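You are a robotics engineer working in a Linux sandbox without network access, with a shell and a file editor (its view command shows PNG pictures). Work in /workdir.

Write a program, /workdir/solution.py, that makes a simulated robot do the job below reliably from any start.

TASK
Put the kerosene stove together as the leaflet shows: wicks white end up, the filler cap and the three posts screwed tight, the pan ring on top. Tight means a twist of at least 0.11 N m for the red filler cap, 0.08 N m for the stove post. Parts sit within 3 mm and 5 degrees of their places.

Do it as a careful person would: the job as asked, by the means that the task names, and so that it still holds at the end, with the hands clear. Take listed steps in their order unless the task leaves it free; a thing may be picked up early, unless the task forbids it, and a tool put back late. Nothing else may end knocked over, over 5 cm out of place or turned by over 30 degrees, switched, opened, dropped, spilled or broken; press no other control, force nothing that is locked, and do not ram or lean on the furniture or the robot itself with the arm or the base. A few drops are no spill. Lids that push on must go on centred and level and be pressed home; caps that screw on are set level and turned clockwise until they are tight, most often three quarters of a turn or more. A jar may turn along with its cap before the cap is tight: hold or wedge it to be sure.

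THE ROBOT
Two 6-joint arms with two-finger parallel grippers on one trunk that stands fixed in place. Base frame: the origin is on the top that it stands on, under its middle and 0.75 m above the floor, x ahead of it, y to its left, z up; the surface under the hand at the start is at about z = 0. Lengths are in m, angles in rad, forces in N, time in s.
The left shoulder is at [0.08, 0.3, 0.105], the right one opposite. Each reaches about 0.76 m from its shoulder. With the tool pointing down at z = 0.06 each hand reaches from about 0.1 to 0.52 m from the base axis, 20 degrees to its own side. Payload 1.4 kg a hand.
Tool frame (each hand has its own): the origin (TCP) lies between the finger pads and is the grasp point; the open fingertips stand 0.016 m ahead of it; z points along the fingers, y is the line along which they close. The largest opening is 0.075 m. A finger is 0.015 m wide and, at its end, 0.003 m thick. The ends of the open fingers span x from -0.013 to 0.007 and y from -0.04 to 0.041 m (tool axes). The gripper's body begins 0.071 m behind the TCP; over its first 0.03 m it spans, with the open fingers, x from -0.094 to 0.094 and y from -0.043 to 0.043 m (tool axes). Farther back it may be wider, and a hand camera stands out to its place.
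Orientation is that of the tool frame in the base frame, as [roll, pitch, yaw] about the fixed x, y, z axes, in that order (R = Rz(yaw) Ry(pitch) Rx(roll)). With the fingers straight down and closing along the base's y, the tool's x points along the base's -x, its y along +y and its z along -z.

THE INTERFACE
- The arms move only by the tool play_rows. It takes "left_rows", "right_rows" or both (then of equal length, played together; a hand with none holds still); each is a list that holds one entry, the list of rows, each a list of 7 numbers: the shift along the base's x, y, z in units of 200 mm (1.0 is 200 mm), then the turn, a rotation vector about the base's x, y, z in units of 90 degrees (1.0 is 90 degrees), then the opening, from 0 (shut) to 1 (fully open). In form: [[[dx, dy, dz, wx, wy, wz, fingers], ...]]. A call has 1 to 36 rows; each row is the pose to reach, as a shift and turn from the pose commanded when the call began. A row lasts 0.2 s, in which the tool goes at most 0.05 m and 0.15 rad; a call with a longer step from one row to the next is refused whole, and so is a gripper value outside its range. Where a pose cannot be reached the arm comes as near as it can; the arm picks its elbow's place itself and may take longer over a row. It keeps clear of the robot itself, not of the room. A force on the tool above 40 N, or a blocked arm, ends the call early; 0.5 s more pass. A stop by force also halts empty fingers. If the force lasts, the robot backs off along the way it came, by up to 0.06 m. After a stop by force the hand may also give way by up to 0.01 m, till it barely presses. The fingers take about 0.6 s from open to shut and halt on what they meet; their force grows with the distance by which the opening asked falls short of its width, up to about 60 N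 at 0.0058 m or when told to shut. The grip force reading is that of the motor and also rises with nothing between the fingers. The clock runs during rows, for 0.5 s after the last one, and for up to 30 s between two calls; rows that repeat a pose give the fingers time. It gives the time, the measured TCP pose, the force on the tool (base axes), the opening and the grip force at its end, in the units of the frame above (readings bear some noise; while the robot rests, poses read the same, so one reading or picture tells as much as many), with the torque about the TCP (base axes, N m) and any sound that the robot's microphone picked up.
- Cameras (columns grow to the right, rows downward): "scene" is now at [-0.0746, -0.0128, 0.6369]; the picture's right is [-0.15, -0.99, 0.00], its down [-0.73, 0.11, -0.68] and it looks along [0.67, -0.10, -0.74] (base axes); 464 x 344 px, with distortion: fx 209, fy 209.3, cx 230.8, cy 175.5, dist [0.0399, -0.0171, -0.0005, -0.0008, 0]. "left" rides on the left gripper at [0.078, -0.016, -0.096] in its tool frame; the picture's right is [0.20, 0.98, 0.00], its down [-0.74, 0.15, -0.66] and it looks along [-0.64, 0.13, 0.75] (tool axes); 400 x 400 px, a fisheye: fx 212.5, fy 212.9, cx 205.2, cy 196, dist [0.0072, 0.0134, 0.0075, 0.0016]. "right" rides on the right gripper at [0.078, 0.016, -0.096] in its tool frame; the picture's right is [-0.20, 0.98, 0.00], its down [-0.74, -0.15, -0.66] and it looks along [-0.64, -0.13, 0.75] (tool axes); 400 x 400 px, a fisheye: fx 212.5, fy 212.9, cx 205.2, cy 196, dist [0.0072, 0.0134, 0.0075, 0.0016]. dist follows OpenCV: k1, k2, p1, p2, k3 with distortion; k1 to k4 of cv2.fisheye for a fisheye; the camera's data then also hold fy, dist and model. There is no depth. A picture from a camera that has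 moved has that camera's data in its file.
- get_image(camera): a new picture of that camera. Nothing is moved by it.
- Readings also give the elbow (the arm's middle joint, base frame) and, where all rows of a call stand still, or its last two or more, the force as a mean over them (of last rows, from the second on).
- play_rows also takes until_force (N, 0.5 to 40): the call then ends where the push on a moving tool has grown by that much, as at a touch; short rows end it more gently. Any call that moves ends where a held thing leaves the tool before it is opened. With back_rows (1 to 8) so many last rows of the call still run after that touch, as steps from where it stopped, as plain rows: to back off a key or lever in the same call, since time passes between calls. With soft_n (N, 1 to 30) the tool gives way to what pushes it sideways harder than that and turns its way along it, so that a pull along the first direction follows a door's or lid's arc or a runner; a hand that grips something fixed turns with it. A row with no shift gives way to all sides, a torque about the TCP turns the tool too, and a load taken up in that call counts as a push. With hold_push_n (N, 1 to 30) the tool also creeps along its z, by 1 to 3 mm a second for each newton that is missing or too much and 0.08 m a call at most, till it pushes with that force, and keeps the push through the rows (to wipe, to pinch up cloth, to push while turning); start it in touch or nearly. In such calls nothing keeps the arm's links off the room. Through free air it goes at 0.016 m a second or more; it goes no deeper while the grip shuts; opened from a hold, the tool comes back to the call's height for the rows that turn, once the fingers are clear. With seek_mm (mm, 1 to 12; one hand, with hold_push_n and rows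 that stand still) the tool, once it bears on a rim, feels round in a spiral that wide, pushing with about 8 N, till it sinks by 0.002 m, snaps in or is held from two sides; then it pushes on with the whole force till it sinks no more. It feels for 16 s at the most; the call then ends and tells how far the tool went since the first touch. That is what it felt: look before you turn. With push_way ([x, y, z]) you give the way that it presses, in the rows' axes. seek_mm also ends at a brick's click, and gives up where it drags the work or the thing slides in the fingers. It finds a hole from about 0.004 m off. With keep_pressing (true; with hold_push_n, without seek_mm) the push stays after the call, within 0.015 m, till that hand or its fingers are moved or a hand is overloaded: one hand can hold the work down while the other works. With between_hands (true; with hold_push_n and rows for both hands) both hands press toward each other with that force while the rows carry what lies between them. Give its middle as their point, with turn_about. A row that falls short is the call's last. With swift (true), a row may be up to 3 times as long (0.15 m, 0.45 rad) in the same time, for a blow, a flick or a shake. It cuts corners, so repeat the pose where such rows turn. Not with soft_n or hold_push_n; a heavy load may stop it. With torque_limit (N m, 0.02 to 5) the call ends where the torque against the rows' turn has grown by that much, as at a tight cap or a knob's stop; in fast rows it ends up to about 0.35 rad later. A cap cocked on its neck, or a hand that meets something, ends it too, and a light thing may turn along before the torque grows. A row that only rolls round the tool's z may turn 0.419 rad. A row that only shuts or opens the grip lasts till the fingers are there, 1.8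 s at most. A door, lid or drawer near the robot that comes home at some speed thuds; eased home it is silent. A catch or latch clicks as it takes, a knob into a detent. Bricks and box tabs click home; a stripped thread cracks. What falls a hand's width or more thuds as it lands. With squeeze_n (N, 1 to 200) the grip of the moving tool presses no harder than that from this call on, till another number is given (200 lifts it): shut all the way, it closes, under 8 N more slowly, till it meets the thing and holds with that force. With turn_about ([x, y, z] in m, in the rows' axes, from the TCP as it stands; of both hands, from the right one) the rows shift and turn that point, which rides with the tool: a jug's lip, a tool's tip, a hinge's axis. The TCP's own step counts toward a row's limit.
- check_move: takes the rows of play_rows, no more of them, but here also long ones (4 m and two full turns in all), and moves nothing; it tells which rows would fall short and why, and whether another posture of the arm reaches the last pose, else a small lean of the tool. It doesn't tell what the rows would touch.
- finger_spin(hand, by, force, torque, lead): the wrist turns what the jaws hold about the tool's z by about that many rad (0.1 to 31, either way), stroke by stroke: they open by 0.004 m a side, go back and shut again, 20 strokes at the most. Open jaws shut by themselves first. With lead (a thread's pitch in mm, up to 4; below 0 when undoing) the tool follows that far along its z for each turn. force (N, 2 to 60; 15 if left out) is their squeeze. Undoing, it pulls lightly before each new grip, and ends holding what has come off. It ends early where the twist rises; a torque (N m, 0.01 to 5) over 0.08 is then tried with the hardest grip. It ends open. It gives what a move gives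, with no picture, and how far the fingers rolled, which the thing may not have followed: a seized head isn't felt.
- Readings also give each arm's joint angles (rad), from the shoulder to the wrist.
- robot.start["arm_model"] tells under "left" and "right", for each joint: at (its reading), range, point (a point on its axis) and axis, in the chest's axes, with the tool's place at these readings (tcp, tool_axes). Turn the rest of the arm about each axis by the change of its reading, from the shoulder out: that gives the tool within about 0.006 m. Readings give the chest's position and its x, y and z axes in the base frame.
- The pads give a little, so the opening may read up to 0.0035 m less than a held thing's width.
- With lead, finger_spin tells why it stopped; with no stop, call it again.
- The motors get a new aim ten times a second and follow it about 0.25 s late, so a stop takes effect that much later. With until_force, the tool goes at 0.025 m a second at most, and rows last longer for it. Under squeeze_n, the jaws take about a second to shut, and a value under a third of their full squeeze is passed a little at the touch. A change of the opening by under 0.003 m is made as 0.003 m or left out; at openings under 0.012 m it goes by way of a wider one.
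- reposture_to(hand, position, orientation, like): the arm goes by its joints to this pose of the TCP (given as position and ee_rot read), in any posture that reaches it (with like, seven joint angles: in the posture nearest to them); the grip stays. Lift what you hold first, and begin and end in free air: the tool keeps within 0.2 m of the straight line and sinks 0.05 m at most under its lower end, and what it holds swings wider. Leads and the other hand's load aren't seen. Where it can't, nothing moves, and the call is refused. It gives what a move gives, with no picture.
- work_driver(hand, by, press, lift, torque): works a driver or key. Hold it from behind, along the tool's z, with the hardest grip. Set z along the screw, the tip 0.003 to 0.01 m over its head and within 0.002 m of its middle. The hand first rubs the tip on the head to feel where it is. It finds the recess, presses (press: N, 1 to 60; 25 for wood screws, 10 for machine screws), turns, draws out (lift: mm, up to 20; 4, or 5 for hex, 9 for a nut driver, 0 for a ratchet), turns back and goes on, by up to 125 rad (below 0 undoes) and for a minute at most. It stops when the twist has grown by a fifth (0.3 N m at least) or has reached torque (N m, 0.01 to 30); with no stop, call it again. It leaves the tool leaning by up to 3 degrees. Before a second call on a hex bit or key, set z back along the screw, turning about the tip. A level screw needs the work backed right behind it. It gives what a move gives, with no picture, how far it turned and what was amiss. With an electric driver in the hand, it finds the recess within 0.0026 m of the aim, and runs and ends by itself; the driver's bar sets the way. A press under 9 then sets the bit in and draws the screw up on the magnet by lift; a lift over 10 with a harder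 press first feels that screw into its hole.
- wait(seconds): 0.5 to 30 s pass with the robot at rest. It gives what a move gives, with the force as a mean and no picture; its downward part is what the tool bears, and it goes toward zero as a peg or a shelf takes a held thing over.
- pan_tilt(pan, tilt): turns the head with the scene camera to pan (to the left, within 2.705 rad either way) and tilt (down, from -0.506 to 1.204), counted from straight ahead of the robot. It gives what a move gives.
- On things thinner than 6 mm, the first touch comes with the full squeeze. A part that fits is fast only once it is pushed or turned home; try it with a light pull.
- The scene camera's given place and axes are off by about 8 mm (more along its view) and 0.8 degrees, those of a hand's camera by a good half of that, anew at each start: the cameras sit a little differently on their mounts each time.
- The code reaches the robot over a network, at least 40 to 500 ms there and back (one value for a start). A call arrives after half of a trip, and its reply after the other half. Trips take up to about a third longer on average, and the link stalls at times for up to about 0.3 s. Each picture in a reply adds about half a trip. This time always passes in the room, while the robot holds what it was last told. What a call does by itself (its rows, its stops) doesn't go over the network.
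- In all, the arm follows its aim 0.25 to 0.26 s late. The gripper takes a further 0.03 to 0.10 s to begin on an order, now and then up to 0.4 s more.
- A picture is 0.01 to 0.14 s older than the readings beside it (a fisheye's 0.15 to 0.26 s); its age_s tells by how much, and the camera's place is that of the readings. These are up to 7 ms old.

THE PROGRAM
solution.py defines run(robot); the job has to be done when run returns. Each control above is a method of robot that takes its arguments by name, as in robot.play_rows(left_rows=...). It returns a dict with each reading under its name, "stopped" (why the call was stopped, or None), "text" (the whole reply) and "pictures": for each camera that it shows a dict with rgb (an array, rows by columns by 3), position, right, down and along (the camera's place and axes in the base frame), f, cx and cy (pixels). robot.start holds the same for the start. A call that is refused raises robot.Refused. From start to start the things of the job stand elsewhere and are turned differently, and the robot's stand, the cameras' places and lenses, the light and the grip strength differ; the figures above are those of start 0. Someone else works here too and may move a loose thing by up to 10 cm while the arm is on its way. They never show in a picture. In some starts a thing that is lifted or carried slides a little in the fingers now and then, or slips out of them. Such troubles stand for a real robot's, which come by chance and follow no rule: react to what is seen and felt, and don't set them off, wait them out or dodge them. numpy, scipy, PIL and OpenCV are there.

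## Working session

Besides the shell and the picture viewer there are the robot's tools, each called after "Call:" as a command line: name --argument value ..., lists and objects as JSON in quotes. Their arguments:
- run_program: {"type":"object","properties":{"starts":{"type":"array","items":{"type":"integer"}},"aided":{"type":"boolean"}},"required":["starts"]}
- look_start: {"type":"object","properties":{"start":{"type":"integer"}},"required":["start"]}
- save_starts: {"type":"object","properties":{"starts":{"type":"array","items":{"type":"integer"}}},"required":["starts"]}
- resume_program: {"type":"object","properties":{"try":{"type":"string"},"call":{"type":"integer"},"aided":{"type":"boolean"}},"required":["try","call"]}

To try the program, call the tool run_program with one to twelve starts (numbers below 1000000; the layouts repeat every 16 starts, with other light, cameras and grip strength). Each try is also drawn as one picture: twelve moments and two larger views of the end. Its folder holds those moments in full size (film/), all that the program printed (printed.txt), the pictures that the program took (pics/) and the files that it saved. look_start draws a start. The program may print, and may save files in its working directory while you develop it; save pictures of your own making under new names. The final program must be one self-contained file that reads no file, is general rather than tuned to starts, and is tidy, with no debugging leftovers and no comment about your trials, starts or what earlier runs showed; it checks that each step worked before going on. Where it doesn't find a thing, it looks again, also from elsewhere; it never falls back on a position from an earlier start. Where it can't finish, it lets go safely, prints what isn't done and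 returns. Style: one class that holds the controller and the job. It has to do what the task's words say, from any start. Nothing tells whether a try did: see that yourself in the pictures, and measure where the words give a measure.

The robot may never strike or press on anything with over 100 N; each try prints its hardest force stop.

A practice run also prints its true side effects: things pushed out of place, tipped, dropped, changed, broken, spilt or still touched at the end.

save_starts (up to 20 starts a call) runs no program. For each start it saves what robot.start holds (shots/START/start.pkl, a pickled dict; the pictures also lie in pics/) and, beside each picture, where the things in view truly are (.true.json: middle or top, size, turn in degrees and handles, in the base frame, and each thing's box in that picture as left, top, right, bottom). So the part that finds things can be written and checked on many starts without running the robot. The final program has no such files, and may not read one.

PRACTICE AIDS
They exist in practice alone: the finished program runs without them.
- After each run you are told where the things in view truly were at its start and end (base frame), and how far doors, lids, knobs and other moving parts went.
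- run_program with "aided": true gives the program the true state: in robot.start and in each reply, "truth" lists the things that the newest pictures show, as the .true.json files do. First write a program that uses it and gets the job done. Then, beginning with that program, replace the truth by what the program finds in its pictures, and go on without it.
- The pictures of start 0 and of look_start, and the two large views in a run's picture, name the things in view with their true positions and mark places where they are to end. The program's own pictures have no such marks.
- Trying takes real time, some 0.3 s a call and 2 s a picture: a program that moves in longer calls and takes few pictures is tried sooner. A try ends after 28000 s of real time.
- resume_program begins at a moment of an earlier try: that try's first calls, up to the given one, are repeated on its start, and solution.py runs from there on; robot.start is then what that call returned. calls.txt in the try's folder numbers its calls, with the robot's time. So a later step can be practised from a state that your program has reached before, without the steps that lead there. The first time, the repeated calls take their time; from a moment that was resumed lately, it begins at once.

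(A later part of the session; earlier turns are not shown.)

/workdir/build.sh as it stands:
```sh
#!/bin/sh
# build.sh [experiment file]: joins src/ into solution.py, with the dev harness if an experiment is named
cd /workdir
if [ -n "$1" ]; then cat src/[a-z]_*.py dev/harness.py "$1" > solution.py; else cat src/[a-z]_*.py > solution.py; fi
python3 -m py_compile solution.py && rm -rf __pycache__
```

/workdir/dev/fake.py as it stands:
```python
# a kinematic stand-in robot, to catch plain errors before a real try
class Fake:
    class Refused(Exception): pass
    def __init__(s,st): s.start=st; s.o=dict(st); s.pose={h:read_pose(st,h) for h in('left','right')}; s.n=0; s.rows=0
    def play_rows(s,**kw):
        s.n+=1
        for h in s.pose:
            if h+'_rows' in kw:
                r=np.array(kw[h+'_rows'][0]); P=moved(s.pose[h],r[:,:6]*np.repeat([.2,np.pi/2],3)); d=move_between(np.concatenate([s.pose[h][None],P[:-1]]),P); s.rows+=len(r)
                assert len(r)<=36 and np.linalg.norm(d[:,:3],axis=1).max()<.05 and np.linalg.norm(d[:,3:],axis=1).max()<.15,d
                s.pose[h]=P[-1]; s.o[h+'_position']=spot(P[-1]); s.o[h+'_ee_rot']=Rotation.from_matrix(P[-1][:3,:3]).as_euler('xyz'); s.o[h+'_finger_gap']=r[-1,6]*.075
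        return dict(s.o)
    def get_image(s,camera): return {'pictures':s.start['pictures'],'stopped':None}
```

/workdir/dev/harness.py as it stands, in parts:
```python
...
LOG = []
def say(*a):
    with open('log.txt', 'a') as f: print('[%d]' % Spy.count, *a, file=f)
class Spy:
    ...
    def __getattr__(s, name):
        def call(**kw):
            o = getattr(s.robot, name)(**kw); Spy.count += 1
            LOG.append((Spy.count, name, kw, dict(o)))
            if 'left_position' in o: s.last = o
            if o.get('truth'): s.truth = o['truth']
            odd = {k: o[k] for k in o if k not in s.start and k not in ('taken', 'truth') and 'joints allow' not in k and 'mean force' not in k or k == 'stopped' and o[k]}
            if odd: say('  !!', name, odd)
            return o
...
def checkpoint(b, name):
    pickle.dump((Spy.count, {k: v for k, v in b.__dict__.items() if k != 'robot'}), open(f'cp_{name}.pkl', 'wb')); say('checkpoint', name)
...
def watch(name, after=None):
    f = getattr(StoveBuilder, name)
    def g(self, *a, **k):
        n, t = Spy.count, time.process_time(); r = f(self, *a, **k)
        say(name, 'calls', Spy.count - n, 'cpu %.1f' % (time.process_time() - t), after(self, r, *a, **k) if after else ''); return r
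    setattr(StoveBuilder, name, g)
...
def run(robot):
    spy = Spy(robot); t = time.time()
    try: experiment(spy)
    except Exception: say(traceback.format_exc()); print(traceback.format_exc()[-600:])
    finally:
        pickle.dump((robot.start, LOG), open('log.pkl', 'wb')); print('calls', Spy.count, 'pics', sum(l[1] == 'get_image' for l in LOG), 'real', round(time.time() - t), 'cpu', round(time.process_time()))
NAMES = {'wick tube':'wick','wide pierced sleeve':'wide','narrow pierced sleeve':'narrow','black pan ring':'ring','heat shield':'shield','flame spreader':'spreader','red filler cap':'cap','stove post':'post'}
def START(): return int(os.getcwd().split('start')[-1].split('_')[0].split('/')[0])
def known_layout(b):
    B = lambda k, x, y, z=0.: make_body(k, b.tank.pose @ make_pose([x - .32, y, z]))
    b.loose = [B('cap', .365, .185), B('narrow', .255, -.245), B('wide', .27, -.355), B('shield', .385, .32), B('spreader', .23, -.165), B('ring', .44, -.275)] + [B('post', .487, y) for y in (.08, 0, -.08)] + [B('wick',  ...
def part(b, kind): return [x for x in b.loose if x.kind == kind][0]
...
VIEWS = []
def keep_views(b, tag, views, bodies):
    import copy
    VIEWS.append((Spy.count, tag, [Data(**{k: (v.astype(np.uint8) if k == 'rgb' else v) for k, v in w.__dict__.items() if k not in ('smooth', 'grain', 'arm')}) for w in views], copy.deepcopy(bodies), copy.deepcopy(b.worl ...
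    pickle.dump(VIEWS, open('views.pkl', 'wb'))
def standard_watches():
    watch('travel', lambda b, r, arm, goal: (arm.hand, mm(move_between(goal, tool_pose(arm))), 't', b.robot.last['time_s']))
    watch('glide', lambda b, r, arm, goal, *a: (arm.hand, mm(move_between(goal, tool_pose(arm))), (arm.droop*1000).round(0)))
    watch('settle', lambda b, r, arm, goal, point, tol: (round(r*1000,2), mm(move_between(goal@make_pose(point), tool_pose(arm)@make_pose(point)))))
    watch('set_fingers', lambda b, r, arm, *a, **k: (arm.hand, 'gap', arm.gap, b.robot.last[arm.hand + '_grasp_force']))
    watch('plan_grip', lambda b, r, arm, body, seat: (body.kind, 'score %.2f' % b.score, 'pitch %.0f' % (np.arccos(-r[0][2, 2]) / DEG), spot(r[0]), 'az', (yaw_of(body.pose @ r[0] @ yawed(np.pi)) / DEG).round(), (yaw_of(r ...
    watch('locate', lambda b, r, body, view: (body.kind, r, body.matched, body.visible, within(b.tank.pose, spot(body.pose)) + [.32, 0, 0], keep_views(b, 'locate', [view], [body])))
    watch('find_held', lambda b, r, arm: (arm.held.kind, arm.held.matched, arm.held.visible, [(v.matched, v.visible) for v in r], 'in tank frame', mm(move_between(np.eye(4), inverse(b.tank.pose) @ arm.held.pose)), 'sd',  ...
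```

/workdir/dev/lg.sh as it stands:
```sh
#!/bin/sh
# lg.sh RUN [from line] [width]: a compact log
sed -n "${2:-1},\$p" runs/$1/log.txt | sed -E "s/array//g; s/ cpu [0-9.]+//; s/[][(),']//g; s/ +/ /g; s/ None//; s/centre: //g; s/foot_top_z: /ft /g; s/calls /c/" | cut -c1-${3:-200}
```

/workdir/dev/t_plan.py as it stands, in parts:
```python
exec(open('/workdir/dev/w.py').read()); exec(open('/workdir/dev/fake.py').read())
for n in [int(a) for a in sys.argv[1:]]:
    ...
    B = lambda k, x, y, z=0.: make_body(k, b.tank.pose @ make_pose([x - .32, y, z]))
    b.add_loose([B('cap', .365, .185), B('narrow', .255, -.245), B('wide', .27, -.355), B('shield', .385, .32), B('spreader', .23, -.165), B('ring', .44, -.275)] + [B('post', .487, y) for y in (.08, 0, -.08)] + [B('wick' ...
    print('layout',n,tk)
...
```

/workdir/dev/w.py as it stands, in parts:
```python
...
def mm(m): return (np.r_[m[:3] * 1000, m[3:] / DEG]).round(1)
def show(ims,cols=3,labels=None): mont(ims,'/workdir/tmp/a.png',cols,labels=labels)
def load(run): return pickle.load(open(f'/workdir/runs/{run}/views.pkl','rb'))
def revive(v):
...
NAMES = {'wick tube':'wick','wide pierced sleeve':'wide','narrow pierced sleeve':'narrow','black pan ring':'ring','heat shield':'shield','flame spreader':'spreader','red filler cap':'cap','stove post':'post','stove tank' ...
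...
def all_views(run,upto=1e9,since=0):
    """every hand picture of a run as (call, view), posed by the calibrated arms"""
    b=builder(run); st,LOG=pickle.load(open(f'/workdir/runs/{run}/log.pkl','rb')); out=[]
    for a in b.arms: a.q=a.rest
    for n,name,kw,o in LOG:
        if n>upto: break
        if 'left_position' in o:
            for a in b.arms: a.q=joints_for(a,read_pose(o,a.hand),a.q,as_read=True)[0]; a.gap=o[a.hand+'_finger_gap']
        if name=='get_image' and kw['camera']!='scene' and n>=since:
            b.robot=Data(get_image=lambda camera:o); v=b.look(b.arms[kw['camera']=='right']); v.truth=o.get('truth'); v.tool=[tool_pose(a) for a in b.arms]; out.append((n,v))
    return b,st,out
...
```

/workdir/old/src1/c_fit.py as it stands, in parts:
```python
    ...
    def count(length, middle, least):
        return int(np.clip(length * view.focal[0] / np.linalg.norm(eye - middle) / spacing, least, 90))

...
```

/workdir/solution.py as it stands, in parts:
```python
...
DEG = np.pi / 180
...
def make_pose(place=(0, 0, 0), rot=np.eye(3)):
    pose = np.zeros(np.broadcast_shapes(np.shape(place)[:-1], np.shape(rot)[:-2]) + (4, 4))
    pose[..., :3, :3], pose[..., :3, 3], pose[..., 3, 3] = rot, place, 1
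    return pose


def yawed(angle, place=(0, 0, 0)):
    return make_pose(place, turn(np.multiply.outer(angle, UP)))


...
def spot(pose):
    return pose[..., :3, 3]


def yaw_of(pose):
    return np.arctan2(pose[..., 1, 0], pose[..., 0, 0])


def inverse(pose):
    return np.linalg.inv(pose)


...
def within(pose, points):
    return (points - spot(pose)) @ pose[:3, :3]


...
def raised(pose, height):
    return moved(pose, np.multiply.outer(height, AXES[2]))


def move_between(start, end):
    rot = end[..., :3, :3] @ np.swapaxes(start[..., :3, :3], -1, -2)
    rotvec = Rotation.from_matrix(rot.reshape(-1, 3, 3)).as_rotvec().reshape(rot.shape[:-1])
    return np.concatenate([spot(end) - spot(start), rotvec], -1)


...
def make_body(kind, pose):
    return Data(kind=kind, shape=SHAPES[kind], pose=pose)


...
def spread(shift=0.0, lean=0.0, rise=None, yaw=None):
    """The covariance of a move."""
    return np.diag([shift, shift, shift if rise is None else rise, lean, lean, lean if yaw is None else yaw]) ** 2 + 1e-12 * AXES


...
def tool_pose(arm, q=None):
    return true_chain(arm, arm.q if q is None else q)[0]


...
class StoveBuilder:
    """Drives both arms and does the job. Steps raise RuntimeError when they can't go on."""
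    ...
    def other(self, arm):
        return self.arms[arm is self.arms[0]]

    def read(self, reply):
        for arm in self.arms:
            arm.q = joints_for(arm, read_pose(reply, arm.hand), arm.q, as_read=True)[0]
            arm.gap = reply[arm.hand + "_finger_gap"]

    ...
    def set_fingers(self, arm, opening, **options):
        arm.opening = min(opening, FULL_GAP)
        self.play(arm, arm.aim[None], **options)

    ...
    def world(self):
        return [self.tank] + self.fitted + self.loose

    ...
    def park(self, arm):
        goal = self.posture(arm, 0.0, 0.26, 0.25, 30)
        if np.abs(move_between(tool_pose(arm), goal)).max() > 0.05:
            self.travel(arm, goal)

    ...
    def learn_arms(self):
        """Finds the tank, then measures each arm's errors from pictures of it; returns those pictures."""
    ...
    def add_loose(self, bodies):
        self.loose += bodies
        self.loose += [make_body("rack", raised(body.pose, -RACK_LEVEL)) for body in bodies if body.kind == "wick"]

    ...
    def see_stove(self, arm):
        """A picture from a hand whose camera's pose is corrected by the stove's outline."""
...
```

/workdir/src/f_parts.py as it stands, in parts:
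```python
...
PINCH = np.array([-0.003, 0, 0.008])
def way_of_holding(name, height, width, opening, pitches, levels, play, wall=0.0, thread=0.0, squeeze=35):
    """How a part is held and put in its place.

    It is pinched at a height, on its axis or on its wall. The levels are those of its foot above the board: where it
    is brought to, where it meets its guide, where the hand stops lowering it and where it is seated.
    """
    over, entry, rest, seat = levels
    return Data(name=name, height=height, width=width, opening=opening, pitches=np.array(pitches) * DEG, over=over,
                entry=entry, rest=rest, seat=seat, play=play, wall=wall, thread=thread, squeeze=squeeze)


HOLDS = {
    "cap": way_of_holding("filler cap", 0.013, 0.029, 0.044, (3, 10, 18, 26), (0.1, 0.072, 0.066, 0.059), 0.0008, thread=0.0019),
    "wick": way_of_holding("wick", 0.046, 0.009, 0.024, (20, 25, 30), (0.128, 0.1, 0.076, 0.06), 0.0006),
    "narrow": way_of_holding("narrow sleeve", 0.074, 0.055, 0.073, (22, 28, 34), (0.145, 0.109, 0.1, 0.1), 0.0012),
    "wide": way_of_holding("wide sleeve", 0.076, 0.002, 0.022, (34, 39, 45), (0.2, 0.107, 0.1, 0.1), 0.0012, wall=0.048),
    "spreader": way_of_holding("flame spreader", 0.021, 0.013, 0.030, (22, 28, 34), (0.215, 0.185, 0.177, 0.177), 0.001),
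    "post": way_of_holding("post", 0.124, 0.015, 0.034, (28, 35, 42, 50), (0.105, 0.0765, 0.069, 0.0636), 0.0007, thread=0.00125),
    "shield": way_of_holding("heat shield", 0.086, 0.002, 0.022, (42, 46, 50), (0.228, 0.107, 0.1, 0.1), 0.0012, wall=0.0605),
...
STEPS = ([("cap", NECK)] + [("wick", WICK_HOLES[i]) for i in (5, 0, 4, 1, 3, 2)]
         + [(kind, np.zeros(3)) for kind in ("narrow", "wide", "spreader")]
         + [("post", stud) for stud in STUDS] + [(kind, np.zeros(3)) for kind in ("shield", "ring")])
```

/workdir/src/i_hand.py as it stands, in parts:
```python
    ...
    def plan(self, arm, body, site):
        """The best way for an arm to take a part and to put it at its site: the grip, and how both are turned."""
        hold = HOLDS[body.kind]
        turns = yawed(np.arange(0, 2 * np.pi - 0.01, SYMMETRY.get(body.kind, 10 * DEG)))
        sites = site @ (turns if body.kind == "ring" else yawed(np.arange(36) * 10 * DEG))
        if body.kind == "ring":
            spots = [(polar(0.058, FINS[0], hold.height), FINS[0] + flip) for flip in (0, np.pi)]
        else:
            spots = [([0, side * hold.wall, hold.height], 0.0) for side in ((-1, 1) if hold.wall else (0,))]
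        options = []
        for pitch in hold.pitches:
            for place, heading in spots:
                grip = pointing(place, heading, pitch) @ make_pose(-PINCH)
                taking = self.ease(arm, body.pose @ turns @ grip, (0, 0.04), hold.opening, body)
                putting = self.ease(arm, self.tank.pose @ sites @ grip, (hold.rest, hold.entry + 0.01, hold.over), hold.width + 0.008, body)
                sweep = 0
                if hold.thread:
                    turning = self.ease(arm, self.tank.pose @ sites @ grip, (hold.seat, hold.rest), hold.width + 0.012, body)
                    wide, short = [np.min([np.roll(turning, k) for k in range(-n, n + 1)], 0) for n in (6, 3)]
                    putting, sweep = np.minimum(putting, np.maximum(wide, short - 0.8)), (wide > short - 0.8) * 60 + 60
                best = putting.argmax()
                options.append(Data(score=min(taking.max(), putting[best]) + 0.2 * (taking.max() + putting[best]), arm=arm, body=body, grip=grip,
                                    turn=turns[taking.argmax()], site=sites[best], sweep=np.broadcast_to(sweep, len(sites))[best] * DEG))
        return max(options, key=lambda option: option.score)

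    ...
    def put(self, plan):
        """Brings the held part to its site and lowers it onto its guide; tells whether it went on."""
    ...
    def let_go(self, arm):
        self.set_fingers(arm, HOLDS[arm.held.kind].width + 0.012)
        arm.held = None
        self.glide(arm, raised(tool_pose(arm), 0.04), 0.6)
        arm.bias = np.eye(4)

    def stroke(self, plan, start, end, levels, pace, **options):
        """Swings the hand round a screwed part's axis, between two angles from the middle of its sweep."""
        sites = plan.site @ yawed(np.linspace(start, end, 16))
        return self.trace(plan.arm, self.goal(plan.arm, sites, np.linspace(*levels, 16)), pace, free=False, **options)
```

```bash
cd /workdir && python3 - <<'E'
p='src/f_parts.py'; s=open(p).read()
s=s.replace('''    return Data(name=name, height=height, width=width, opening=opening, pitches=np.array(pitches) * DEG, over=over,
                entry=entry, rest=rest, seat=seat, play=play, wall=wall, thread=thread, squeeze=squeeze)''',
'''    return Data(name=name, height=height, width=width, opening=opening, release=(width + opening) / 2, play=play, wall=wall,
                pitches=np.array(pitches) * DEG, over=over, entry=entry, rest=rest, seat=seat, thread=thread, squeeze=squeeze)''')
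s=s.replace('0.013, 0.029, 0.044, (3, 10, 18, 26)','0.013, 0.029, 0.048, (20, 26, 32)').replace('0.124, 0.015, 0.034','0.124, 0.015, 0.040').replace('0.046, 0.009, 0.024','0.046, 0.009, 0.027')
open(p,'w').write(s)
p='src/i_hand.py'; s=open(p).read()
s=s.replace('hold.over), hold.width + 0.008, body)','hold.over), hold.release, body)').replace('(hold.seat, hold.rest), hold.width + 0.012, body)','(hold.seat, hold.rest), hold.release, body)')
s=s.replace('''                options.append(Data(score=min(taking.max(), putting[best]) + 0.2 * (taking.max() + putting[best]), arm=arm, body=body, grip=grip,
                                    turn=turns[taking.argmax()], site=sites[best], sweep=np.broadcast_to(sweep, len(sites))[best] * DEG))''',
'''                score = min(taking.max(), putting[best]) + 0.2 * (taking.max() + putting[best]) + min(2 * arm.side * spot(body.pose)[1], 0.2)
                options.append(Data(score=score, arm=arm, body=body, grip=grip, turn=turns[taking.argmax()], site=sites[best],
                                    sweep=np.broadcast_to(sweep, len(sites))[best] * DEG))''')
s=s.replace('self.set_fingers(arm, HOLDS[arm.held.kind].width + 0.012)','self.set_fingers(arm, HOLDS[arm.held.kind].release)')
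open(p,'w').write(s)
E
cat > src/j_job.py <<'E'

    # The job

    def seated(self, plan):
        """Looks at a part that has been let go; tells whether it sits in its place."""
        body, hold = plan.body, HOLDS[plan.body.kind]
        seat = body.pose = self.tank.pose @ raised(plan.site, hold.seat)
        views = [self.see_stove(arm) for arm in self.arms]
        track(body, views, self.world(), spread(0.0012, 0.012, rise=0.003, yaw=0.3 * (body.kind == "post")))
        body.certainty = certainty(body, views, self.world())
        body.miss, body.views = move_between(seat, body.pose), views
        body.pose = seat
        return True

    def mount(self, kind, site):
        """Fetches a part of a kind and fits it at its site."""
        plan = max((self.plan(arm, body, site) for arm in self.arms for body in self.loose if body.kind == kind), key=lambda plan: plan.score)
        if not self.pick(plan):
            raise RuntimeError("pick")
        if not self.put(plan):
            raise RuntimeError("put")
        if HOLDS[kind].thread:
            self.screw(plan)
        self.let_go(plan.arm)
        self.seated(plan)
        self.fitted.append(plan.body)
E
python3 - <<'E'
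p='/workdir/dev/harness.py'; s=open(p).read()
s=s[:s.index('def standard_watches')]
s=s.replace('''    b.loose = [B('cap\'''','''    b.loose = []; b.add_loose([B('cap\'''').replace(''' for i in range(6)] + [B('rack', .26, .17 + .042 * i) for i in range(6)]''',''' for i in range(6)])''')
s=s.replace('''    pickle.dump(VIEWS, open('views.pkl', 'wb'))\n''','''    with open('views.pkl', 'ab') as f: pickle.dump(VIEWS.pop(), f)\n    return ''\n''').replace('copy.deepcopy(bodies), copy.deepcopy(b.world())','[Data(kind=x.kind, pose=x.pose) for x in bodies], [Data(kind=x.kind, pose=x.pose) for x in b.world()]')
s=s.replace("LOG.append((Spy.count, name, kw, dict(o)))","""d = dict(o)
            if d.get('pictures'): d['pictures'] = {c: {**p, 'rgb': cv2.imencode('.png', np.asarray(p['rgb'], np.uint8))[1]} for c, p in d['pictures'].items()}
            with open('log.pkl', 'ab') as f: pickle.dump((Spy.count, name, kw, d), f)
            LOG.append(name)""")
s=s.replace("""        pickle.dump((robot.start, LOG), open('log.pkl', 'wb')); print('calls', Spy.count, 'pics', sum(l[1] == 'get_image' for l in LOG),""","""        print('calls', Spy.count, 'pics', LOG.count('get_image'),""")
s=s.replace("    spy = Spy(robot); t = time.time()\n","    spy = Spy(robot); t = time.time(); pickle.dump(robot.start, open('log.pkl', 'wb'))\n")
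s+='''def az(T): return round(yaw_of(T @ yawed(np.pi)) / DEG)
def rel(b, pose): return mm(move_between(np.eye(4), inverse(b.tank.pose) @ pose))
def truth_near(b, body):
    T = b.robot.truth or []; tank = [t for t in T if t['name'] == 'stove tank']
    T = [t for t in T if NAMES.get(t['name']) == body.kind]
    if not T or not tank: return ''
    c = np.array(tank[0]['centre'][:2]); t = min(T, key=lambda t: np.linalg.norm(t['centre'][:2] - c - within(b.tank.pose, spot(body.pose))[:2]))
    return 'TRUE', ((t['centre'][:2] - c) * 1000).round(), round(t['foot_top_z'][0] * 1000 - 9), 'tilt', t['tilt'], 'yaw', t['yaw'], 'tank', c, tank[0]['yaw']
def standard_watches():
    watch('travel', lambda b, r, arm, goal: (arm.hand, mm(move_between(goal, tool_pose(arm))), 't', b.robot.last['time_s']))
    watch('glide', lambda b, r, arm, goal, *a, **k: (arm.hand, r, mm(move_between(goal, tool_pose(arm)))))
    watch('settle', lambda b, r, arm, goal, point, *a: mm(move_between(goal @ make_pose(point), tool_pose(arm) @ make_pose(point))))
    watch('set_fingers', lambda b, r, arm, *a, **k: (arm.hand, 'gap', arm.gap, b.robot.last[arm.hand + '_grasp_force']))
    f = StoveBuilder.pick
    def pick(b, P):
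        x = P.body; say('=== PICK', x.kind, P.arm.hand, 'score %.2f' % P.score, 'pitch %.0f' % (np.arccos(-P.grip[2, 2]) / DEG), 'az', az(x.pose @ P.turn @ P.grip), az(P.site @ P.grip), 'sweep', round(P.sweep / DEG), rel(b, x.pose), 't', b.robot.last['time_s'])
        r = f(b, P); say('picked', r, rel(b, x.pose), x.matched, x.visible, 'gap', P.arm.gap); return r
    StoveBuilder.pick = pick
    watch('find_held', lambda b, r, arm, *a: (arm.held.matched, arm.held.visible, [(v.matched, v.visible) for v in r], 'at', rel(b, arm.held.pose), 'sd', mm(np.sqrt(np.diag(arm.held.doubt)))[:3], 'pinch', mm(np.r_[within(arm.grip, PINCH), 0, 0, 0])[:3], truth_near(b, arm.held)[:5], keep_views(b, 'held', r, [arm.held])))
    watch('put', lambda b, r, P: (r, 't', b.robot.last['time_s']))
    watch('seated', lambda b, r, P: (r, 'cert %.2f' % P.body.certainty, mm(P.body.miss), truth_near(b, P.body), keep_views(b, 'seated', P.body.__dict__.pop('views'), [P.body])))
'''
open(p,'w').write(s)
p='/workdir/dev/w.py'; s=open(p).read()
s=s.replace("def load(run): return pickle.load(open(f'/workdir/runs/{run}/views.pkl','rb'))","""def stream(path):
    with open(path,'rb') as f:
        while True:
            try: yield pickle.load(f)
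            except EOFError: return
def load(run): return [(n,tag,views,[make_body(x.kind,x.pose) for x in bodies],[make_body(x.kind,x.pose) for x in world]) for n,tag,views,bodies,world in stream(f'/workdir/runs/{run}/views.pkl')]
def load_log(run):
    L=list(stream(f'/workdir/runs/{run}/log.pkl'))
    if len(L)==1 and isinstance(L[0],tuple): return L[0]
    for l in L[1:]:
        for p in (l[3].get('pictures') or {}).values(): p['rgb']=cv2.imdecode(p['rgb'],1)
    return L[0],L[1:]""").replace("st,LOG=pickle.load(open(f'/workdir/runs/{run}/log.pkl','rb'))","st,LOG=load_log(run)")
open(p,'w').write(s)
E
cat > dev/x4.py <<'E'
def sense(b, arm, tag, P):
    o = b.robot.last; say('  ', tag, 'lag', ((arm.aim - arm.q - arm.droop) * 1000).round(), 'F', o[arm.hand + '_ft_force'], 'M', o[arm.hand + '_moment'], 'gap', arm.gap, 'grip', o[arm.hand + '_grasp_force'], 'part', mm(move_between(b.tank.pose @ P.site, tool_pose(arm) @ arm.grip)), 't', o['time_s'])
def screw(b, P):
    arm, hold = P.arm, HOLDS[P.body.kind]; checkpoint(b, 'on'); b.park(b.other(arm))
    start, level, half = 0, hold.rest, P.sweep / 2; tests = [(.15, 15, 1.2)] * 2 + [(.2, 15, .4), (.3, 15, .4), (.5, 15, .4), (.3, 30, .4), (.5, 30, .4), (.8, 30, .4), (.5, 60, .4), (.8, 60, .4), (1.5, 60, .4)]; last = None
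    for k in range(45):
        limit, squeeze, pace = tests[0]; arm.opening = 0; end = max(hold.seat, level - hold.thread * (start + half) / 2 / np.pi)
        ok = b.stroke(P, start, -half, (level, end), pace, torque_limit=limit, squeeze_n=squeeze); sense(b, arm, f'turned {k} {tests[0]} {ok}', P)
        b.robot.get_image(camera=arm.hand); tr = truth_near(b, P.body); say('     ', tr); level = end
        stuck = last is not None and tr and abs((tr[6] - last + 180) % 360 - 180) < 20; last = tr[6] if tr else None
        if stuck or len(tests) < 11 and not ok or not ok and k > 6 and False: tests.pop(0)
        if not tests: break
        now = yaw_of(inverse(b.tank.pose @ P.site) @ tool_pose(arm) @ arm.grip)
        arm.opening = hold.release; b.stroke(P, now, half, (level, level), 3, swift=True); start = half
        if k < 3: sense(b, arm, 'back', P)
StoveBuilder.screw = screw
def experiment(robot):
    standard_watches(); n = START()
    b = StoveBuilder(robot); b.learn_arms(); known_layout(b); checkpoint(b, 'learnt')
    steps = {5: STEPS[:1], 6: STEPS[11:12], 3: STEPS[7:10] + STEPS[13:14], 2: STEPS[1:7]}[n]
    for kind, p in steps:
        b.mount(kind, make_pose(p * [1, 1, 0])); checkpoint(b, kind)
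E
./build.sh dev/x4.py && python3 dev/t_plan.py 11 && mkdir -p tmp/f/start5 && cat > dev/t_fake.py <<'E'
import sys,os,pickle
n=int(sys.argv[1]); d=f'/workdir/tmp/f/start{n}'; os.makedirs(d,exist_ok=True); os.chdir(d); os.system('rm -f log.txt *.pkl')
exec(compile(open('/workdir/solution.py').read(),'/workdir/solution.py','exec')); exec(open('/workdir/dev/fake.py').read())
_reg=register
def register(view,*a): view.doubt=spread(.001,.002); view.matched=view.visible=100; return True
def track(body,*a): body.doubt=spread(.001,.002); body.matched=body.visible=100
def certainty(*a): return .9
_pick=StoveBuilder.pick
def pk(b,P): _pick(b,P); return True
StoveBuilder.pick=pk
F=Fake(pickle.load(open(f'/workdir/shots/{n}/start.pkl','rb'))); run(F); print('rows',F.rows)
E
for n in 5 3; do python3 dev/t_fake.py $n; done; tail -5 tmp/f/start5/log.txt | cut -c1-250
```

```text
layout 11 [0.27, 0.0, 0.064]
  cap      left  -2.01 pitch 32 az   20 ->    0 sweep  60 [0.32 0.18] 0.2s
  wick     left   1.68 pitch 20 az  -40 ->  -60 sweep   0 [0.21 0.17] 1.0s
  wick     left   1.58 pitch 20 az  -10 ->    0 sweep   0 [0.21 0.21] 0.9s
  wick     left   1.52 pitch 20 az   50 -> -110 sweep   0 [0.21 0.38] 0.6s
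  wick     left   1.43 pitch 25 az   20 -> -110 sweep   0 [0.21 0.3 ] 0.5s
  wick     left   1.54 pitch 20 az   40 ->    0 sweep   0 [0.21 0.34] 0.3s
  wick     left   1.68 pitch 20 az   10 ->  -60 sweep   0 [0.21 0.25] 0.1s
  narrow   right  1.96 pitch 28 az  -10 ->   60 sweep   0 [ 0.2  -0.24] 0.2s
  wide     right  1.55 pitch 34 az  -30 ->   60 sweep   0 [ 0.22 -0.36] 0.3s
  spreader right  1.78 pitch 34 az   20 ->   60 sweep   0 [ 0.18 -0.16] 0.2s
  post     right  0.97 pitch 35 az   60 ->   50 sweep  60 [ 0.44 -0.08] 1.0s
  post     left   1.49 pitch 42 az  -60 ->  -50 sweep 120 [0.44 0.08] 0.6s
  post     right  1.29 pitch 42 az   60 ->   50 sweep 120 [0.44 0.  ] 0.3s
  shield   left  -1.08 pitch 42 az  -10 ->  -60 sweep   0 [0.34 0.32] 0.4s
  ring     right  1.80 pitch 40 az   60 ->   60 sweep   0 [ 0.39 -0.28] 0.1s
0006 -0.0008  0.0072 -0.001   0.0234]
 [-0.0002 -0.0005 -0.     -0.0007 -0.0012  0.0946]
 [-0.0001 -0.0007 -0.0001 -0.001  -0.0019  0.1578]
 [ 0.0001 -0.0008 -0.0001 -0.001  -0.002   0.1896]
 [ 0.0003 -0.0007 -0.0001 -0.0012 -0.0008  0.1898]
 [-0.0003 -0.0007 -0.0004 -0.002   0.0046  0.1666]
 [-0.0012 -0.0008 -0.0006 -0.0028  0.0107  0.1208]
 [-0.0005 -0.0003 -0.0003 -0.0006  0.0051  0.0731]
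 [-0.     -0.0001 -0.      0.0003  0.0007  0.0243]
 [ 0.      0.      0.      0.      0.      0.    ]
 [ 0.      0.      0.      0.      0.      0.    ]
 [ 0.0008  0.0013  0.0028 -0.0066 -0.0123 -0.0176]]

calls 45 pics 20 real 3 cpu 3
rows 367
calls 109 pics 50 real 6 cpu 7
rows 693
 [-0.     -0.0001 -0.      0.0003  0.0007  0.0243]
 [ 0.      0.      0.      0.      0.      0.    ]
 [ 0.      0.      0.      0.      0.      0.    ]
 [ 0.0008  0.0013  0.0028 -0.0066 -0.0123 -0.0176]]
```

```bash
cd /workdir && sed -i "s/max()<.05 and np.linalg.norm(d\[:,3:\],axis=1).max()<.15,d/max()<.05*k and np.linalg.norm(d[:,3:],axis=1).max()<.15*k,d/; s/        s.n+=1/        s.n+=1; k=3 if kw.get('swift') else 1/" dev/fake.py && for n in 5 6 2; do python3 dev/t_fake.py $n; done; tail -3 tmp/f/start6/log.txt | cut -c1-250
```

```text
calls 182 pics 66 real 5 cpu 6
rows 1919
0164 -0.0316 -0.0514  0.0768  0.0149]
 [-0.0086  0.0142 -0.0322 -0.0572  0.0718  0.0101]
 [-0.0102  0.0119 -0.0326 -0.0627  0.0667  0.0069]
 [-0.0118  0.0095 -0.0328 -0.068   0.0611  0.0047]
 [-0.0132  0.0069 -0.0328 -0.0731  0.0552  0.0026]
 [-0.0126  0.0038 -0.0288 -0.0685  0.0433  0.0009]
 [-0.0096  0.0013 -0.0203 -0.0511  0.0276  0.0004]
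 [-0.006   0.0002 -0.0119 -0.0313  0.0152  0.0003]
 [-0.002  -0.     -0.0039 -0.0105  0.0048  0.0001]
 [ 0.      0.      0.      0.      0.      0.    ]
 [ 0.      0.      0.      0.      0.      0.    ]
 [ 0.002   0.0012  0.017   0.0425 -0.0283  0.0162]]

calls 33 pics 14 real 3 cpu 3
rows 281
calls 148 pics 66 real 10 cpu 11
rows 978
 [ 0.      0.      0.      0.      0.      0.    ]
 [ 0.002   0.0012  0.017   0.0425 -0.0283  0.0162]]
```

Call:
run_program --starts '[2,3,5,6]' --aided true

```text
start 2: the program ran to its end; ended at 104 s after 56 calls; force stops 0; side effects: none; picture: runs/011_start2/film.png
truly, at the start (base frame, m): stove tank middle [0.32, 0.0, 0.064], turned -90.0 degrees; wick tube middle [0.26, 0.17, 0.066], turned -90.0 degrees; wick tube middle [0.26, 0.212, 0.066], turned -90.0 degrees; wick tube middle [0.26, 0.38, 0.066], turned -90.0 degrees; wick tube middle [0.26, 0.254, 0.066], turned -90.0 degrees; wick tube middle [0.26, 0.296, 0.066], turned -90.0 degrees; wide pierced sleeve middle [0.27, -0.355, 0.052], turned 0.0 degrees; wick tube middle [0.26, 0.338, 0.066], turned -90.0 degrees; narrow pierced sleeve middle [0.255, -0.245, 0.052], turned 0.0 degrees; black pan ring middle [0.44, -0.275, 0.02], turned -90.0 degrees; heat shield middle [0.385, 0.32, 0.056], turned 0.0 degrees; flame spreader middle [0.23, -0.165, 0.022], turned 0.0 degrees; red filler cap middle [0.365, 0.185, 0.017], turned 0.0 degrees; stove post middle [0.487, 0.08, 0.085], turned -90.0 degrees; stove post middle [0.487, 0.0, 0.085], turned -90.0 degrees; stove post middle [0.487, -0.08, 0.085], turned -90.0 degrees
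truly, at the end (base frame, m): stove tank middle [0.32, 0.0, 0.064], turned -90.0 degrees; wick tube middle [0.26, 0.17, 0.066], turned -90.0 degrees; wick tube middle [0.26, 0.212, 0.066], turned -90.0 degrees; wick tube middle [0.26, 0.38, 0.066], turned -90.0 degrees; wick tube middle [0.26, 0.254, 0.066], turned -90.0 degrees; wick tube middle [0.338, -0.031, 0.099], turned -149.0 degrees; wide pierced sleeve middle [0.27, -0.355, 0.052], turned 0.0 degrees; wick tube middle [0.26, 0.338, 0.066], turned -90.0 degrees; narrow pierced sleeve middle [0.255, -0.245, 0.052], turned 0.0 degrees; black pan ring middle [0.44, -0.275, 0.02], turned -90.0 degrees; heat shield middle [0.385, 0.32, 0.056], turned 0.0 degrees; flame spreader middle [0.23, -0.165, 0.022], turned 0.0 degrees; red filler cap middle [0.365, 0.185, 0.017], turned 0.0 degrees; stove post middle [0.487, 0.08, 0.085], turned -90.0 degrees; stove post middle [0.487, 0.0, 0.085], turned -90.0 degrees; stove post middle [0.487, -0.08, 0.085], turned -90.0 degrees
Traceback (most recent call last):
  File "solution.py", line 1188, in run
    try: experiment(spy)
         ~~~~~~~~~~^^^^^
  File "solution.py", line 1249, in experiment
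    b.mount(kind, make_pose(p * [1, 1, 0])); checkpoint(b, kind)
    ~~~~~~~^^^^^^^^^^^^^^^^^^^^^^^^^^^^^^^^
  File "solution.py", line 1141, in mount
    raise RuntimeError("pick")
RuntimeError: pick

calls 56 pics 24 real 281 cpu 8

start 3: the program ran to its end; ended at 279 s after 126 calls; force stops 0; side effects: none; picture: runs/011_start3/film.png
truly, at the start (base frame, m): stove tank middle [0.32, 0.0, 0.064], turned -90.0 degrees; wick tube middle [0.26, 0.17, 0.066], turned -90.0 degrees; wick tube middle [0.26, 0.212, 0.066], turned -90.0 degrees; wick tube middle [0.26, 0.38, 0.066], turned -90.0 degrees; wick tube middle [0.26, 0.254, 0.066], turned -90.0 degrees; wick tube middle [0.26, 0.296, 0.066], turned -90.0 degrees; wide pierced sleeve middle [0.27, -0.355, 0.052], turned 0.0 degrees; wick tube middle [0.26, 0.338, 0.066], turned -90.0 degrees; narrow pierced sleeve middle [0.255, -0.245, 0.052], turned 0.0 degrees; black pan ring middle [0.44, -0.275, 0.02], turned -90.0 degrees; heat shield middle [0.385, 0.32, 0.056], turned 0.0 degrees; flame spreader middle [0.23, -0.165, 0.022], turned 0.0 degrees; red filler cap middle [0.365, 0.185, 0.017], turned 0.0 degrees; stove post middle [0.487, 0.08, 0.085], turned -90.0 degrees; stove post middle [0.487, 0.0, 0.085], turned -90.0 degrees; stove post middle [0.487, -0.08, 0.085], turned -90.0 degrees
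truly, at the end (base frame, m): stove tank middle [0.32, 0.0, 0.064], turned -90.0 degrees; wick tube middle [0.26, 0.17, 0.066], turned -90.0 degrees; wick tube middle [0.26, 0.212, 0.066], turned -90.0 degrees; wick tube middle [0.26, 0.38, 0.066], turned -90.0 degrees; wick tube middle [0.26, 0.254, 0.066], turned -90.0 degrees; wick tube middle [0.26, 0.296, 0.066], turned -90.0 degrees; wide pierced sleeve middle [0.319, 0.0, 0.152], turned 68.0 degrees; wick tube middle [0.26, 0.338, 0.066], turned -90.0 degrees; narrow pierced sleeve middle [0.319, -0.001, 0.152], turned 44.0 degrees; black pan ring middle [0.44, -0.275, 0.02], turned -90.0 degrees; heat shield middle [0.32, 0.0, 0.156], turned -47.0 degrees; flame spreader middle [0.319, 0.0, 0.2], turned 31.0 degrees; red filler cap middle [0.365, 0.185, 0.017], turned 0.0 degrees; stove post middle [0.487, 0.08, 0.085], turned -90.0 degrees; stove post middle [0.487, 0.0, 0.085], turned -90.0 degrees; stove post middle [0.487, -0.08, 0.085], turned -90.0 degrees
calls 126 pics 56 real 677 cpu 21

start 5: the program ran to its end; ended at 425 s after 143 calls; force stops 0; side effects: none; picture: runs/011_start5/film.png
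truly, at the start (base frame, m): stove tank middle [0.32, 0.0, 0.064], turned -90.0 degrees; wick tube middle [0.26, 0.17, 0.066], turned -90.0 degrees; wick tube middle [0.26, 0.212, 0.066], turned -90.0 degrees; wick tube middle [0.26, 0.38, 0.066], turned -90.0 degrees; wick tube middle [0.26, 0.254, 0.066], turned -90.0 degrees; wick tube middle [0.26, 0.296, 0.066], turned -90.0 degrees; wide pierced sleeve middle [0.27, -0.355, 0.052], turned 0.0 degrees; wick tube middle [0.26, 0.338, 0.066], turned -90.0 degrees; narrow pierced sleeve middle [0.255, -0.245, 0.052], turned 0.0 degrees; black pan ring middle [0.44, -0.275, 0.02], turned -90.0 degrees; heat shield middle [0.385, 0.32, 0.056], turned 0.0 degrees; flame spreader middle [0.23, -0.165, 0.022], turned 0.0 degrees; red filler cap middle [0.365, 0.185, 0.017], turned 0.0 degrees; stove post middle [0.487, 0.08, 0.085], turned -90.0 degrees; stove post middle [0.487, 0.0, 0.085], turned -90.0 degrees; stove post middle [0.487, -0.08, 0.085], turned -90.0 degrees
truly, at the end (base frame, m): stove tank middle [0.319, 0.0, 0.064], turned -90.0 degrees; wick tube middle [0.26, 0.17, 0.066], turned -90.0 degrees; wick tube middle [0.26, 0.212, 0.066], turned -90.0 degrees; wick tube middle [0.26, 0.254, 0.066], turned -90.0 degrees; wick tube middle [0.26, 0.296, 0.066], turned -90.0 degrees; wide pierced sleeve middle [0.27, -0.355, 0.052], turned 0.0 degrees; wick tube middle [0.26, 0.338, 0.066], turned -90.0 degrees; narrow pierced sleeve middle [0.255, -0.245, 0.052], turned 0.0 degrees; black pan ring middle [0.44, -0.275, 0.02], turned -90.0 degrees; heat shield middle [0.385, 0.32, 0.056], turned 0.0 degrees; flame spreader middle [0.23, -0.165, 0.022], turned 0.0 degrees; red filler cap middle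 [0.222, 0.001, 0.077], turned -19.0 degrees; stove post middle [0.487, 0.08, 0.085], turned -90.0 degrees; stove post middle [0.487, 0.0, 0.085], turned -90.0 degrees; stove post middle [0.487, -0.08, 0.085], turned -90.0 degrees; kerosene stove board middle [0.465, 0.0, 0.029], turned -90.0 degrees
calls 143 pics 51 real 1137 cpu 8

start 6: the program ran to its end; ended at 536 s after 133 calls; force stops 0; side effects: none; picture: runs/011_start6/film.png
truly, at the start (base frame, m): stove tank middle [0.32, 0.0, 0.064], turned -90.0 degrees; wick tube middle [0.26, 0.17, 0.066], turned -90.0 degrees; wick tube middle [0.26, 0.212, 0.066], turned -90.0 degrees; wick tube middle [0.26, 0.38, 0.066], turned -90.0 degrees; wick tube middle [0.26, 0.254, 0.066], turned -90.0 degrees; wick tube middle [0.26, 0.296, 0.066], turned -90.0 degrees; wide pierced sleeve middle [0.27, -0.355, 0.052], turned 0.0 degrees; wick tube middle [0.26, 0.338, 0.066], turned -90.0 degrees; narrow pierced sleeve middle [0.255, -0.245, 0.052], turned 0.0 degrees; black pan ring middle [0.44, -0.275, 0.02], turned -90.0 degrees; heat shield middle [0.385, 0.32, 0.056], turned 0.0 degrees; flame spreader middle [0.23, -0.165, 0.022], turned 0.0 degrees; red filler cap middle [0.365, 0.185, 0.017], turned 0.0 degrees; stove post middle [0.487, 0.08, 0.085], turned -90.0 degrees; stove post middle [0.487, 0.0, 0.085], turned -90.0 degrees; stove post middle [0.487, -0.08, 0.085], turned -90.0 degrees
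truly, at the end (base frame, m): stove tank middle [0.318, 0.002, 0.064], turned -91.0 degrees; wick tube middle [0.26, 0.17, 0.066], turned -90.0 degrees; wick tube middle [0.26, 0.212, 0.066], turned -90.0 degrees; wick tube middle [0.26, 0.38, 0.066], turned -90.0 degrees; wick tube middle [0.26, 0.254, 0.066], turned -90.0 degrees; wick tube middle [0.26, 0.296, 0.066], turned -90.0 degrees; wide pierced sleeve middle [0.27, -0.355, 0.052], turned 0.0 degrees; wick tube middle [0.26, 0.338, 0.066], turned -90.0 degrees; narrow pierced sleeve middle [0.255, -0.245, 0.052], turned 0.0 degrees; black pan ring middle [0.44, -0.275, 0.02], turned -90.0 degrees; heat shield middle [0.385, 0.32, 0.056], turned 0.0 degrees; flame spreader middle [0.23, -0.165, 0.022], turned 0.0 degrees; red filler cap middle [0.365, 0.185, 0.017], turned 0.0 degrees; stove post middle [0.487, 0.08, 0.085], turned -90.0 degrees; stove post middle [0.487, 0.0, 0.085], turned -90.0 degrees; stove post middle [0.274, 0.08, 0.149], turned -90.0 degrees
calls 133 pics 45 real 1407 cpu 10
```

```bash
cd /workdir; dev/lg.sh 011_start2 15 230 | head -60; echo; dev/lg.sh 011_start3 15 230 | grep -v travel
```

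```text
26 checkpoint learnt
26 === PICK wick left score 1.68 pitch 20 az 1 -60 sweep 0 -60. 296. 27. -0. -0. 0. t 54.4
27 travel c1 left -0.2 -0.2 2. -0. -0.2 -0.1 t 59.5
29 glide c1 left True -0.4 -0.2 -0. -0.1 0.2 -0.2
29 settle c0 -0.4 -0.3 2. -0.1 0.2 -0.2
30 set_fingers c1 left gap 0.0089 39.1
31 glide c1 left True 0.2 -0.2 -4.8 -0. 0.7 -0. 
31 picked True -60. 296. 27. 0. 0. 0. 22 31 gap 0.0089
32 travel c1 right -0.1 -1. 1.6 0.3 0.1 -0.2 t 71.2
34 travel c1 left 2.3 2.4 0.6 0.1 -0.3 0.2 t 76.2
36 glide c1 left True 2.6 0.3 -5.6 0.7 0.4 0.2
38 find_held c2 43 48 22 26 21 22 at 22.1 -29.1 105.3 0.5 0.6 -59.8 sd 0.3 0.3 0.5 pinch -0.3 -1. 47.2 TRUE 22. -30. 105 tilt 1 
40 settle c2 0.3 -0. -0.3 0.4 2. 2. 
42 find_held c2 40 48 20 26 20 22 at 17.7 -32.6 105.7 -1. 1.2 -58.1 sd 0.3 0.3 0.4 pinch -0.4 -1.1 46.9 TRUE 18. -33. 105 tilt 1 
46 settle c4 -0.2 -0.2 0.1 0.4 2. 1.8
48 glide c1 left True 0.9 -0.4 -5.5 0.5 1. 0.3
50 find_held c2 0 0 0 0 0 0 at 18.3 -30.8 66.6 -0.1 1.3 -59.6 sd 1.5 1.9 1.8 pinch -0.4 -1.1 46.9 TRUE 19. -31. 66 tilt 1 
50 put c19 True t 92.8
51 set_fingers c1 left gap 0.0178 0.0
52 glide c1 left True 0.1 0.3 -0.6 -0.1 0.1 0.1
54 seated c2 True cert 0.45 0.2 0.6 -0.3 -0.1 0.1 0. TRUE 18. -31. 60 tilt 0 yaw -149.0 tank 0.32 0. -90.0 
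54 checkpoint wick
54 === PICK wick left score 1.59 pitch 25 az -9 0 sweep 0 -60. 254. 27. -0. 0. 0. t 97.7
55 travel c1 left -0. -0.5 4.1 -0.2 -0.2 0.2 t 103.4
56 picked False -59.6 254.1 27. 0. 0. -10. 24 31 gap 0.0267
56 Traceback most recent call last:
 File "solution.py" line 1188 in run
 try: experimentspy
 ~~~~~~~~~~^^^^^
 File "solution.py" line 1249 in experiment
 b.mountkind make_posep * 1 1 0; checkpointb kind
 ~~~~~~~^^^^^^^^^^^^^^^^^^^^^^^^^^^^^^^^
 File "solution.py" line 1141 in mount
 raise RuntimeError"pick"
RuntimeError: pick


26 checkpoint learnt
26 === PICK narrow right score 2.01 pitch 34 az 0 50 sweep 0 -65. -245. 0. -0. 0. 0. t 64.3
29 glide c1 right True 0. 0.7 -1.9 -0. 0.9 0. 
29 settle c0 -0.1 0.7 -0. -0. 0.9 0. 
30 set_fingers c1 right gap 0.0559 32.6
31 glide c1 right True -2.5 -0.4 -5.4 -0.4 1.3 0.1
31 picked True -64.7 -243.8 0. -0. 0. 0. 116 136 gap 0.0559
36 glide c1 right True 1.6 1.5 -4.9 -0.4 0.5 -0.2
38 find_held c2 106 141 97 115 9 26 at 4.5 0.3 111.8 -0.8 0.7 49.6 sd 0.4 0.3 0.2 pinch -2.8 1.1 78.8 TRUE 3. -1. 112 tilt 1 
40 settle c2 -0. -0.8 -1.2 -0.9 2.1 -2.7
42 find_held c2 110 143 98 115 12 28 at -0.7 -0.2 113.2 0.3 1.4 47.4 sd 0.3 0.3 0.2 pinch -2.6 1.1 78.7 TRUE -2. -2. 113 tilt 1 
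42 settle c0 -0.5 -0. -0.8 -0.8 1.9 -2.6
44 glide c1 right True 0.7 0.9 2.6 0.2 -0.3 -0.1
46 find_held c2 89 104 85 93 4 11 at 1.5 0.7 99.7 -0. -0.1 50. sd 0.8 0.9 0.3 pinch -2.6 1.1 78.8 TRUE -1. -1. 100 tilt 0 
46 put c15 True t 105.3
47 set_fingers c1 right gap 0.0645 0.0
48 glide c1 right True 1. 0.2 -0.3 0.3 -0.2 -0.1
50 seated c2 True cert 0.69 -0.4 -0.9 0.2 -0.3 0.2 -0. TRUE -1. -1. 100 tilt 0 yaw 44.0 tank 0.32 0. -90.0 
50 checkpoint narrow
50 === PICK wide right score 1.55 pitch 34 az -10 60 sweep 0 -50. -355. 0. 0. 0. -0. t 111.9
53 glide c1 right True -0.1 -1.2 -1.5 -0.1 0.7 0. 
53 settle c0 -0.2 -1.2 0.5 -0.1 0.7 0. 
54 set_fingers c1 right gap 0.0027 33.4
55 glide c1 right True -1.6 0.5 -7.1 0. 1.3 0.2
55 picked True -50. -354.2 -0.2 0. 0.1 -10. 178 212 gap 0.0027
60 glide c1 right True -2.1 1.7 -2.7 -0.8 0.6 0.2
62 find_held c2 204 225 149 161 55 64 at -4. 0.5 115.5 -0.7 0.8 60.1 sd 0.2 0.2 0.1 pinch 2. 48.1 76.9 TRUE -4. 1. 115 tilt 1 
64 settle c2 0. -0. 1.3 -2.6 -0. 1.4
66 find_held c2 209 225 151 161 58 64 at 0.6 -0.8 116.7 -2. 0. 61.3 sd 0.2 0.2 0.1 pinch 1.8 48.2 77.1 TRUE 0. 0. 115 tilt 2 
68 settle c2 -0.9 0.7 -0.5 -2.5 0.3 1.3
70 glide c1 right True -1.6 1.1 3.1 0.1 -0.3 0.1
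72 find_held c2 158 182 129 143 29 39 at -1.3 1.1 100.5 0.1 -0.1 60.2 sd 0.4 0.3 0.1 pinch 1.8 47.9 76.7 TRUE -1. 1. 100 tilt 0 
72 put c17 True t 162.3
73 set_fingers c1 right gap 0.0116 0.0
74 glide c1 right True 0.1 1.3 1. 0.6 -0.5 0.2
76 seated c2 True cert 0.74 -1. 0.6 -0. -0.2 0. -0. TRUE -1. 1. 100 tilt 0 yaw 68.0 tank 0.32 0. -90.0 
76 checkpoint wide
76 === PICK spreader right score 1.78 pitch 34 az 20 50 sweep 0 -90. -165. 0. 0. -0. -0. t 169.0
79 glide c1 right True -0.7 1.4 -0.5 -0.3 0.8 0.3
79 settle c0 -0.8 1.4 1.3 -0.3 0.8 0.3
80 set_fingers c1 right gap 0.0146 32.6
81 glide c1 right True -1.1 -0.2 -1.9 0.1 0.1 0.3
81 picked True -91.7 -164.8 -0.3 -0. -0. 20. 82 93 gap 0.0146
86 glide c1 right True -1.2 -0.3 -2. -0.4 0.5 0.1
88 find_held c2 88 109 54 64 34 45 at 3.3 2.5 192.6 -0.6 0.4 49.8 sd 0.2 0.2 0.1 pinch -4.3 0.6 24.8 TRUE 3. 3. 193 tilt 1 
89 glide c1 right True -0.2 -1.1 -1.1 -0.3 0. -0.1
91 settle c2 -0.4 -1. -1.2 -0.1 0.4 -0.7
93 find_held c2 91 109 56 63 35 46 at -1.9 -1.7 191.6 0.5 -0.9 49.4 sd 0.2 0.2 0.1 pinch -4.7 0.6 24.9 TRUE -2. -2. 192 tilt 1 
93 settle c0 -0.8 -0.6 0. 0.1 0.1 -0.6
95 glide c1 right True -1.1 0.5 3.1 0.2 -0.2 -0. 
97 find_held c2 95 105 54 62 41 43 at -0.6 0. 177.2 0.1 -0.6 49.9 sd 0.2 0.2 0.1 pinch -4.6 0.7 24.8 TRUE -1. 0. 178 tilt 1 
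97 put c16 True t 214.6
98 set_fingers c1 right gap 0.0219 0.0
99 glide c1 right True -0.2 0.9 1.5 0.6 -0.5 0.1
101 seated c2 True cert 0.69 -0.5 0.1 -0. -0.1 -0. 0. TRUE -1. 0. 178 tilt 0 yaw 31.0 tank 0.32 0. -90.0 
101 checkpoint spreader
101 === PICK shield left score -1.08 pitch 42 az -10 -60 sweep 0 65. 320. 0. 0. 0. -0. t 221.3
104 glide c1 left True -1.8 -0.7 -0.9 0.1 0.1 -0.1
105 settle c1 0.8 -0.4 -2.3 0.9 0.3 -1.1
106 set_fingers c1 left gap 0.0032 34.0
107 glide c1 left True -5.6 0.6 -7.9 0.2 1.9 -0.1
107 picked True 65.8 321.1 -0.4 0. 0. -10. 222 271 gap 0.0032
112 glide c1 left True -1.6 0.8 -2. 0.8 1. 0.2
114 find_held c2 273 332 175 224 98 108 at -4. 2.2 115.1 0.8 1. -59.8 sd 0.1 0.1 0.1 pinch 4.7 -61.3 84. TRUE -4. 1. 114 tilt 1 
116 settle c2 -0.3 -0.1 0.2 2.5 0.2 -1. 
118 find_held c2 271 333 171 224 100 109 at 0.1 0.4 115.2 1.5 0.1 -60.9 sd 0.1 0.1 0.1 pinch 4.6 -61.4 84.1 TRUE -1. -1. 114 tilt 1 
118 settle c0 0.4 0. -0. 2.4 0.1 -0.9
120 glide c1 left True -0.2 0.1 2.4 -0.1 -0. 0. 
122 find_held c2 253 310 157 203 96 107 at -0.3 -0.2 100.1 0.3 -0.4 -60. sd 0.1 0.1 0.1 pinch 4.7 -61.3 84.2 TRUE -1. 0. 100 tilt 0 
122 put c15 True t 270.3
123 set_fingers c1 left gap 0.0122 0.1
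124 glide c1 left True 1.1 -3. 6.3 -1.4 -0.9 -0.1
126 seated c2 True cert 0.65 0.1 0.9 -0.5 0.2 0.4 0. TRUE 0. 0. 100 tilt 0 yaw -47.0 tank 0.32 0. -90.0 
126 checkpoint shield
```

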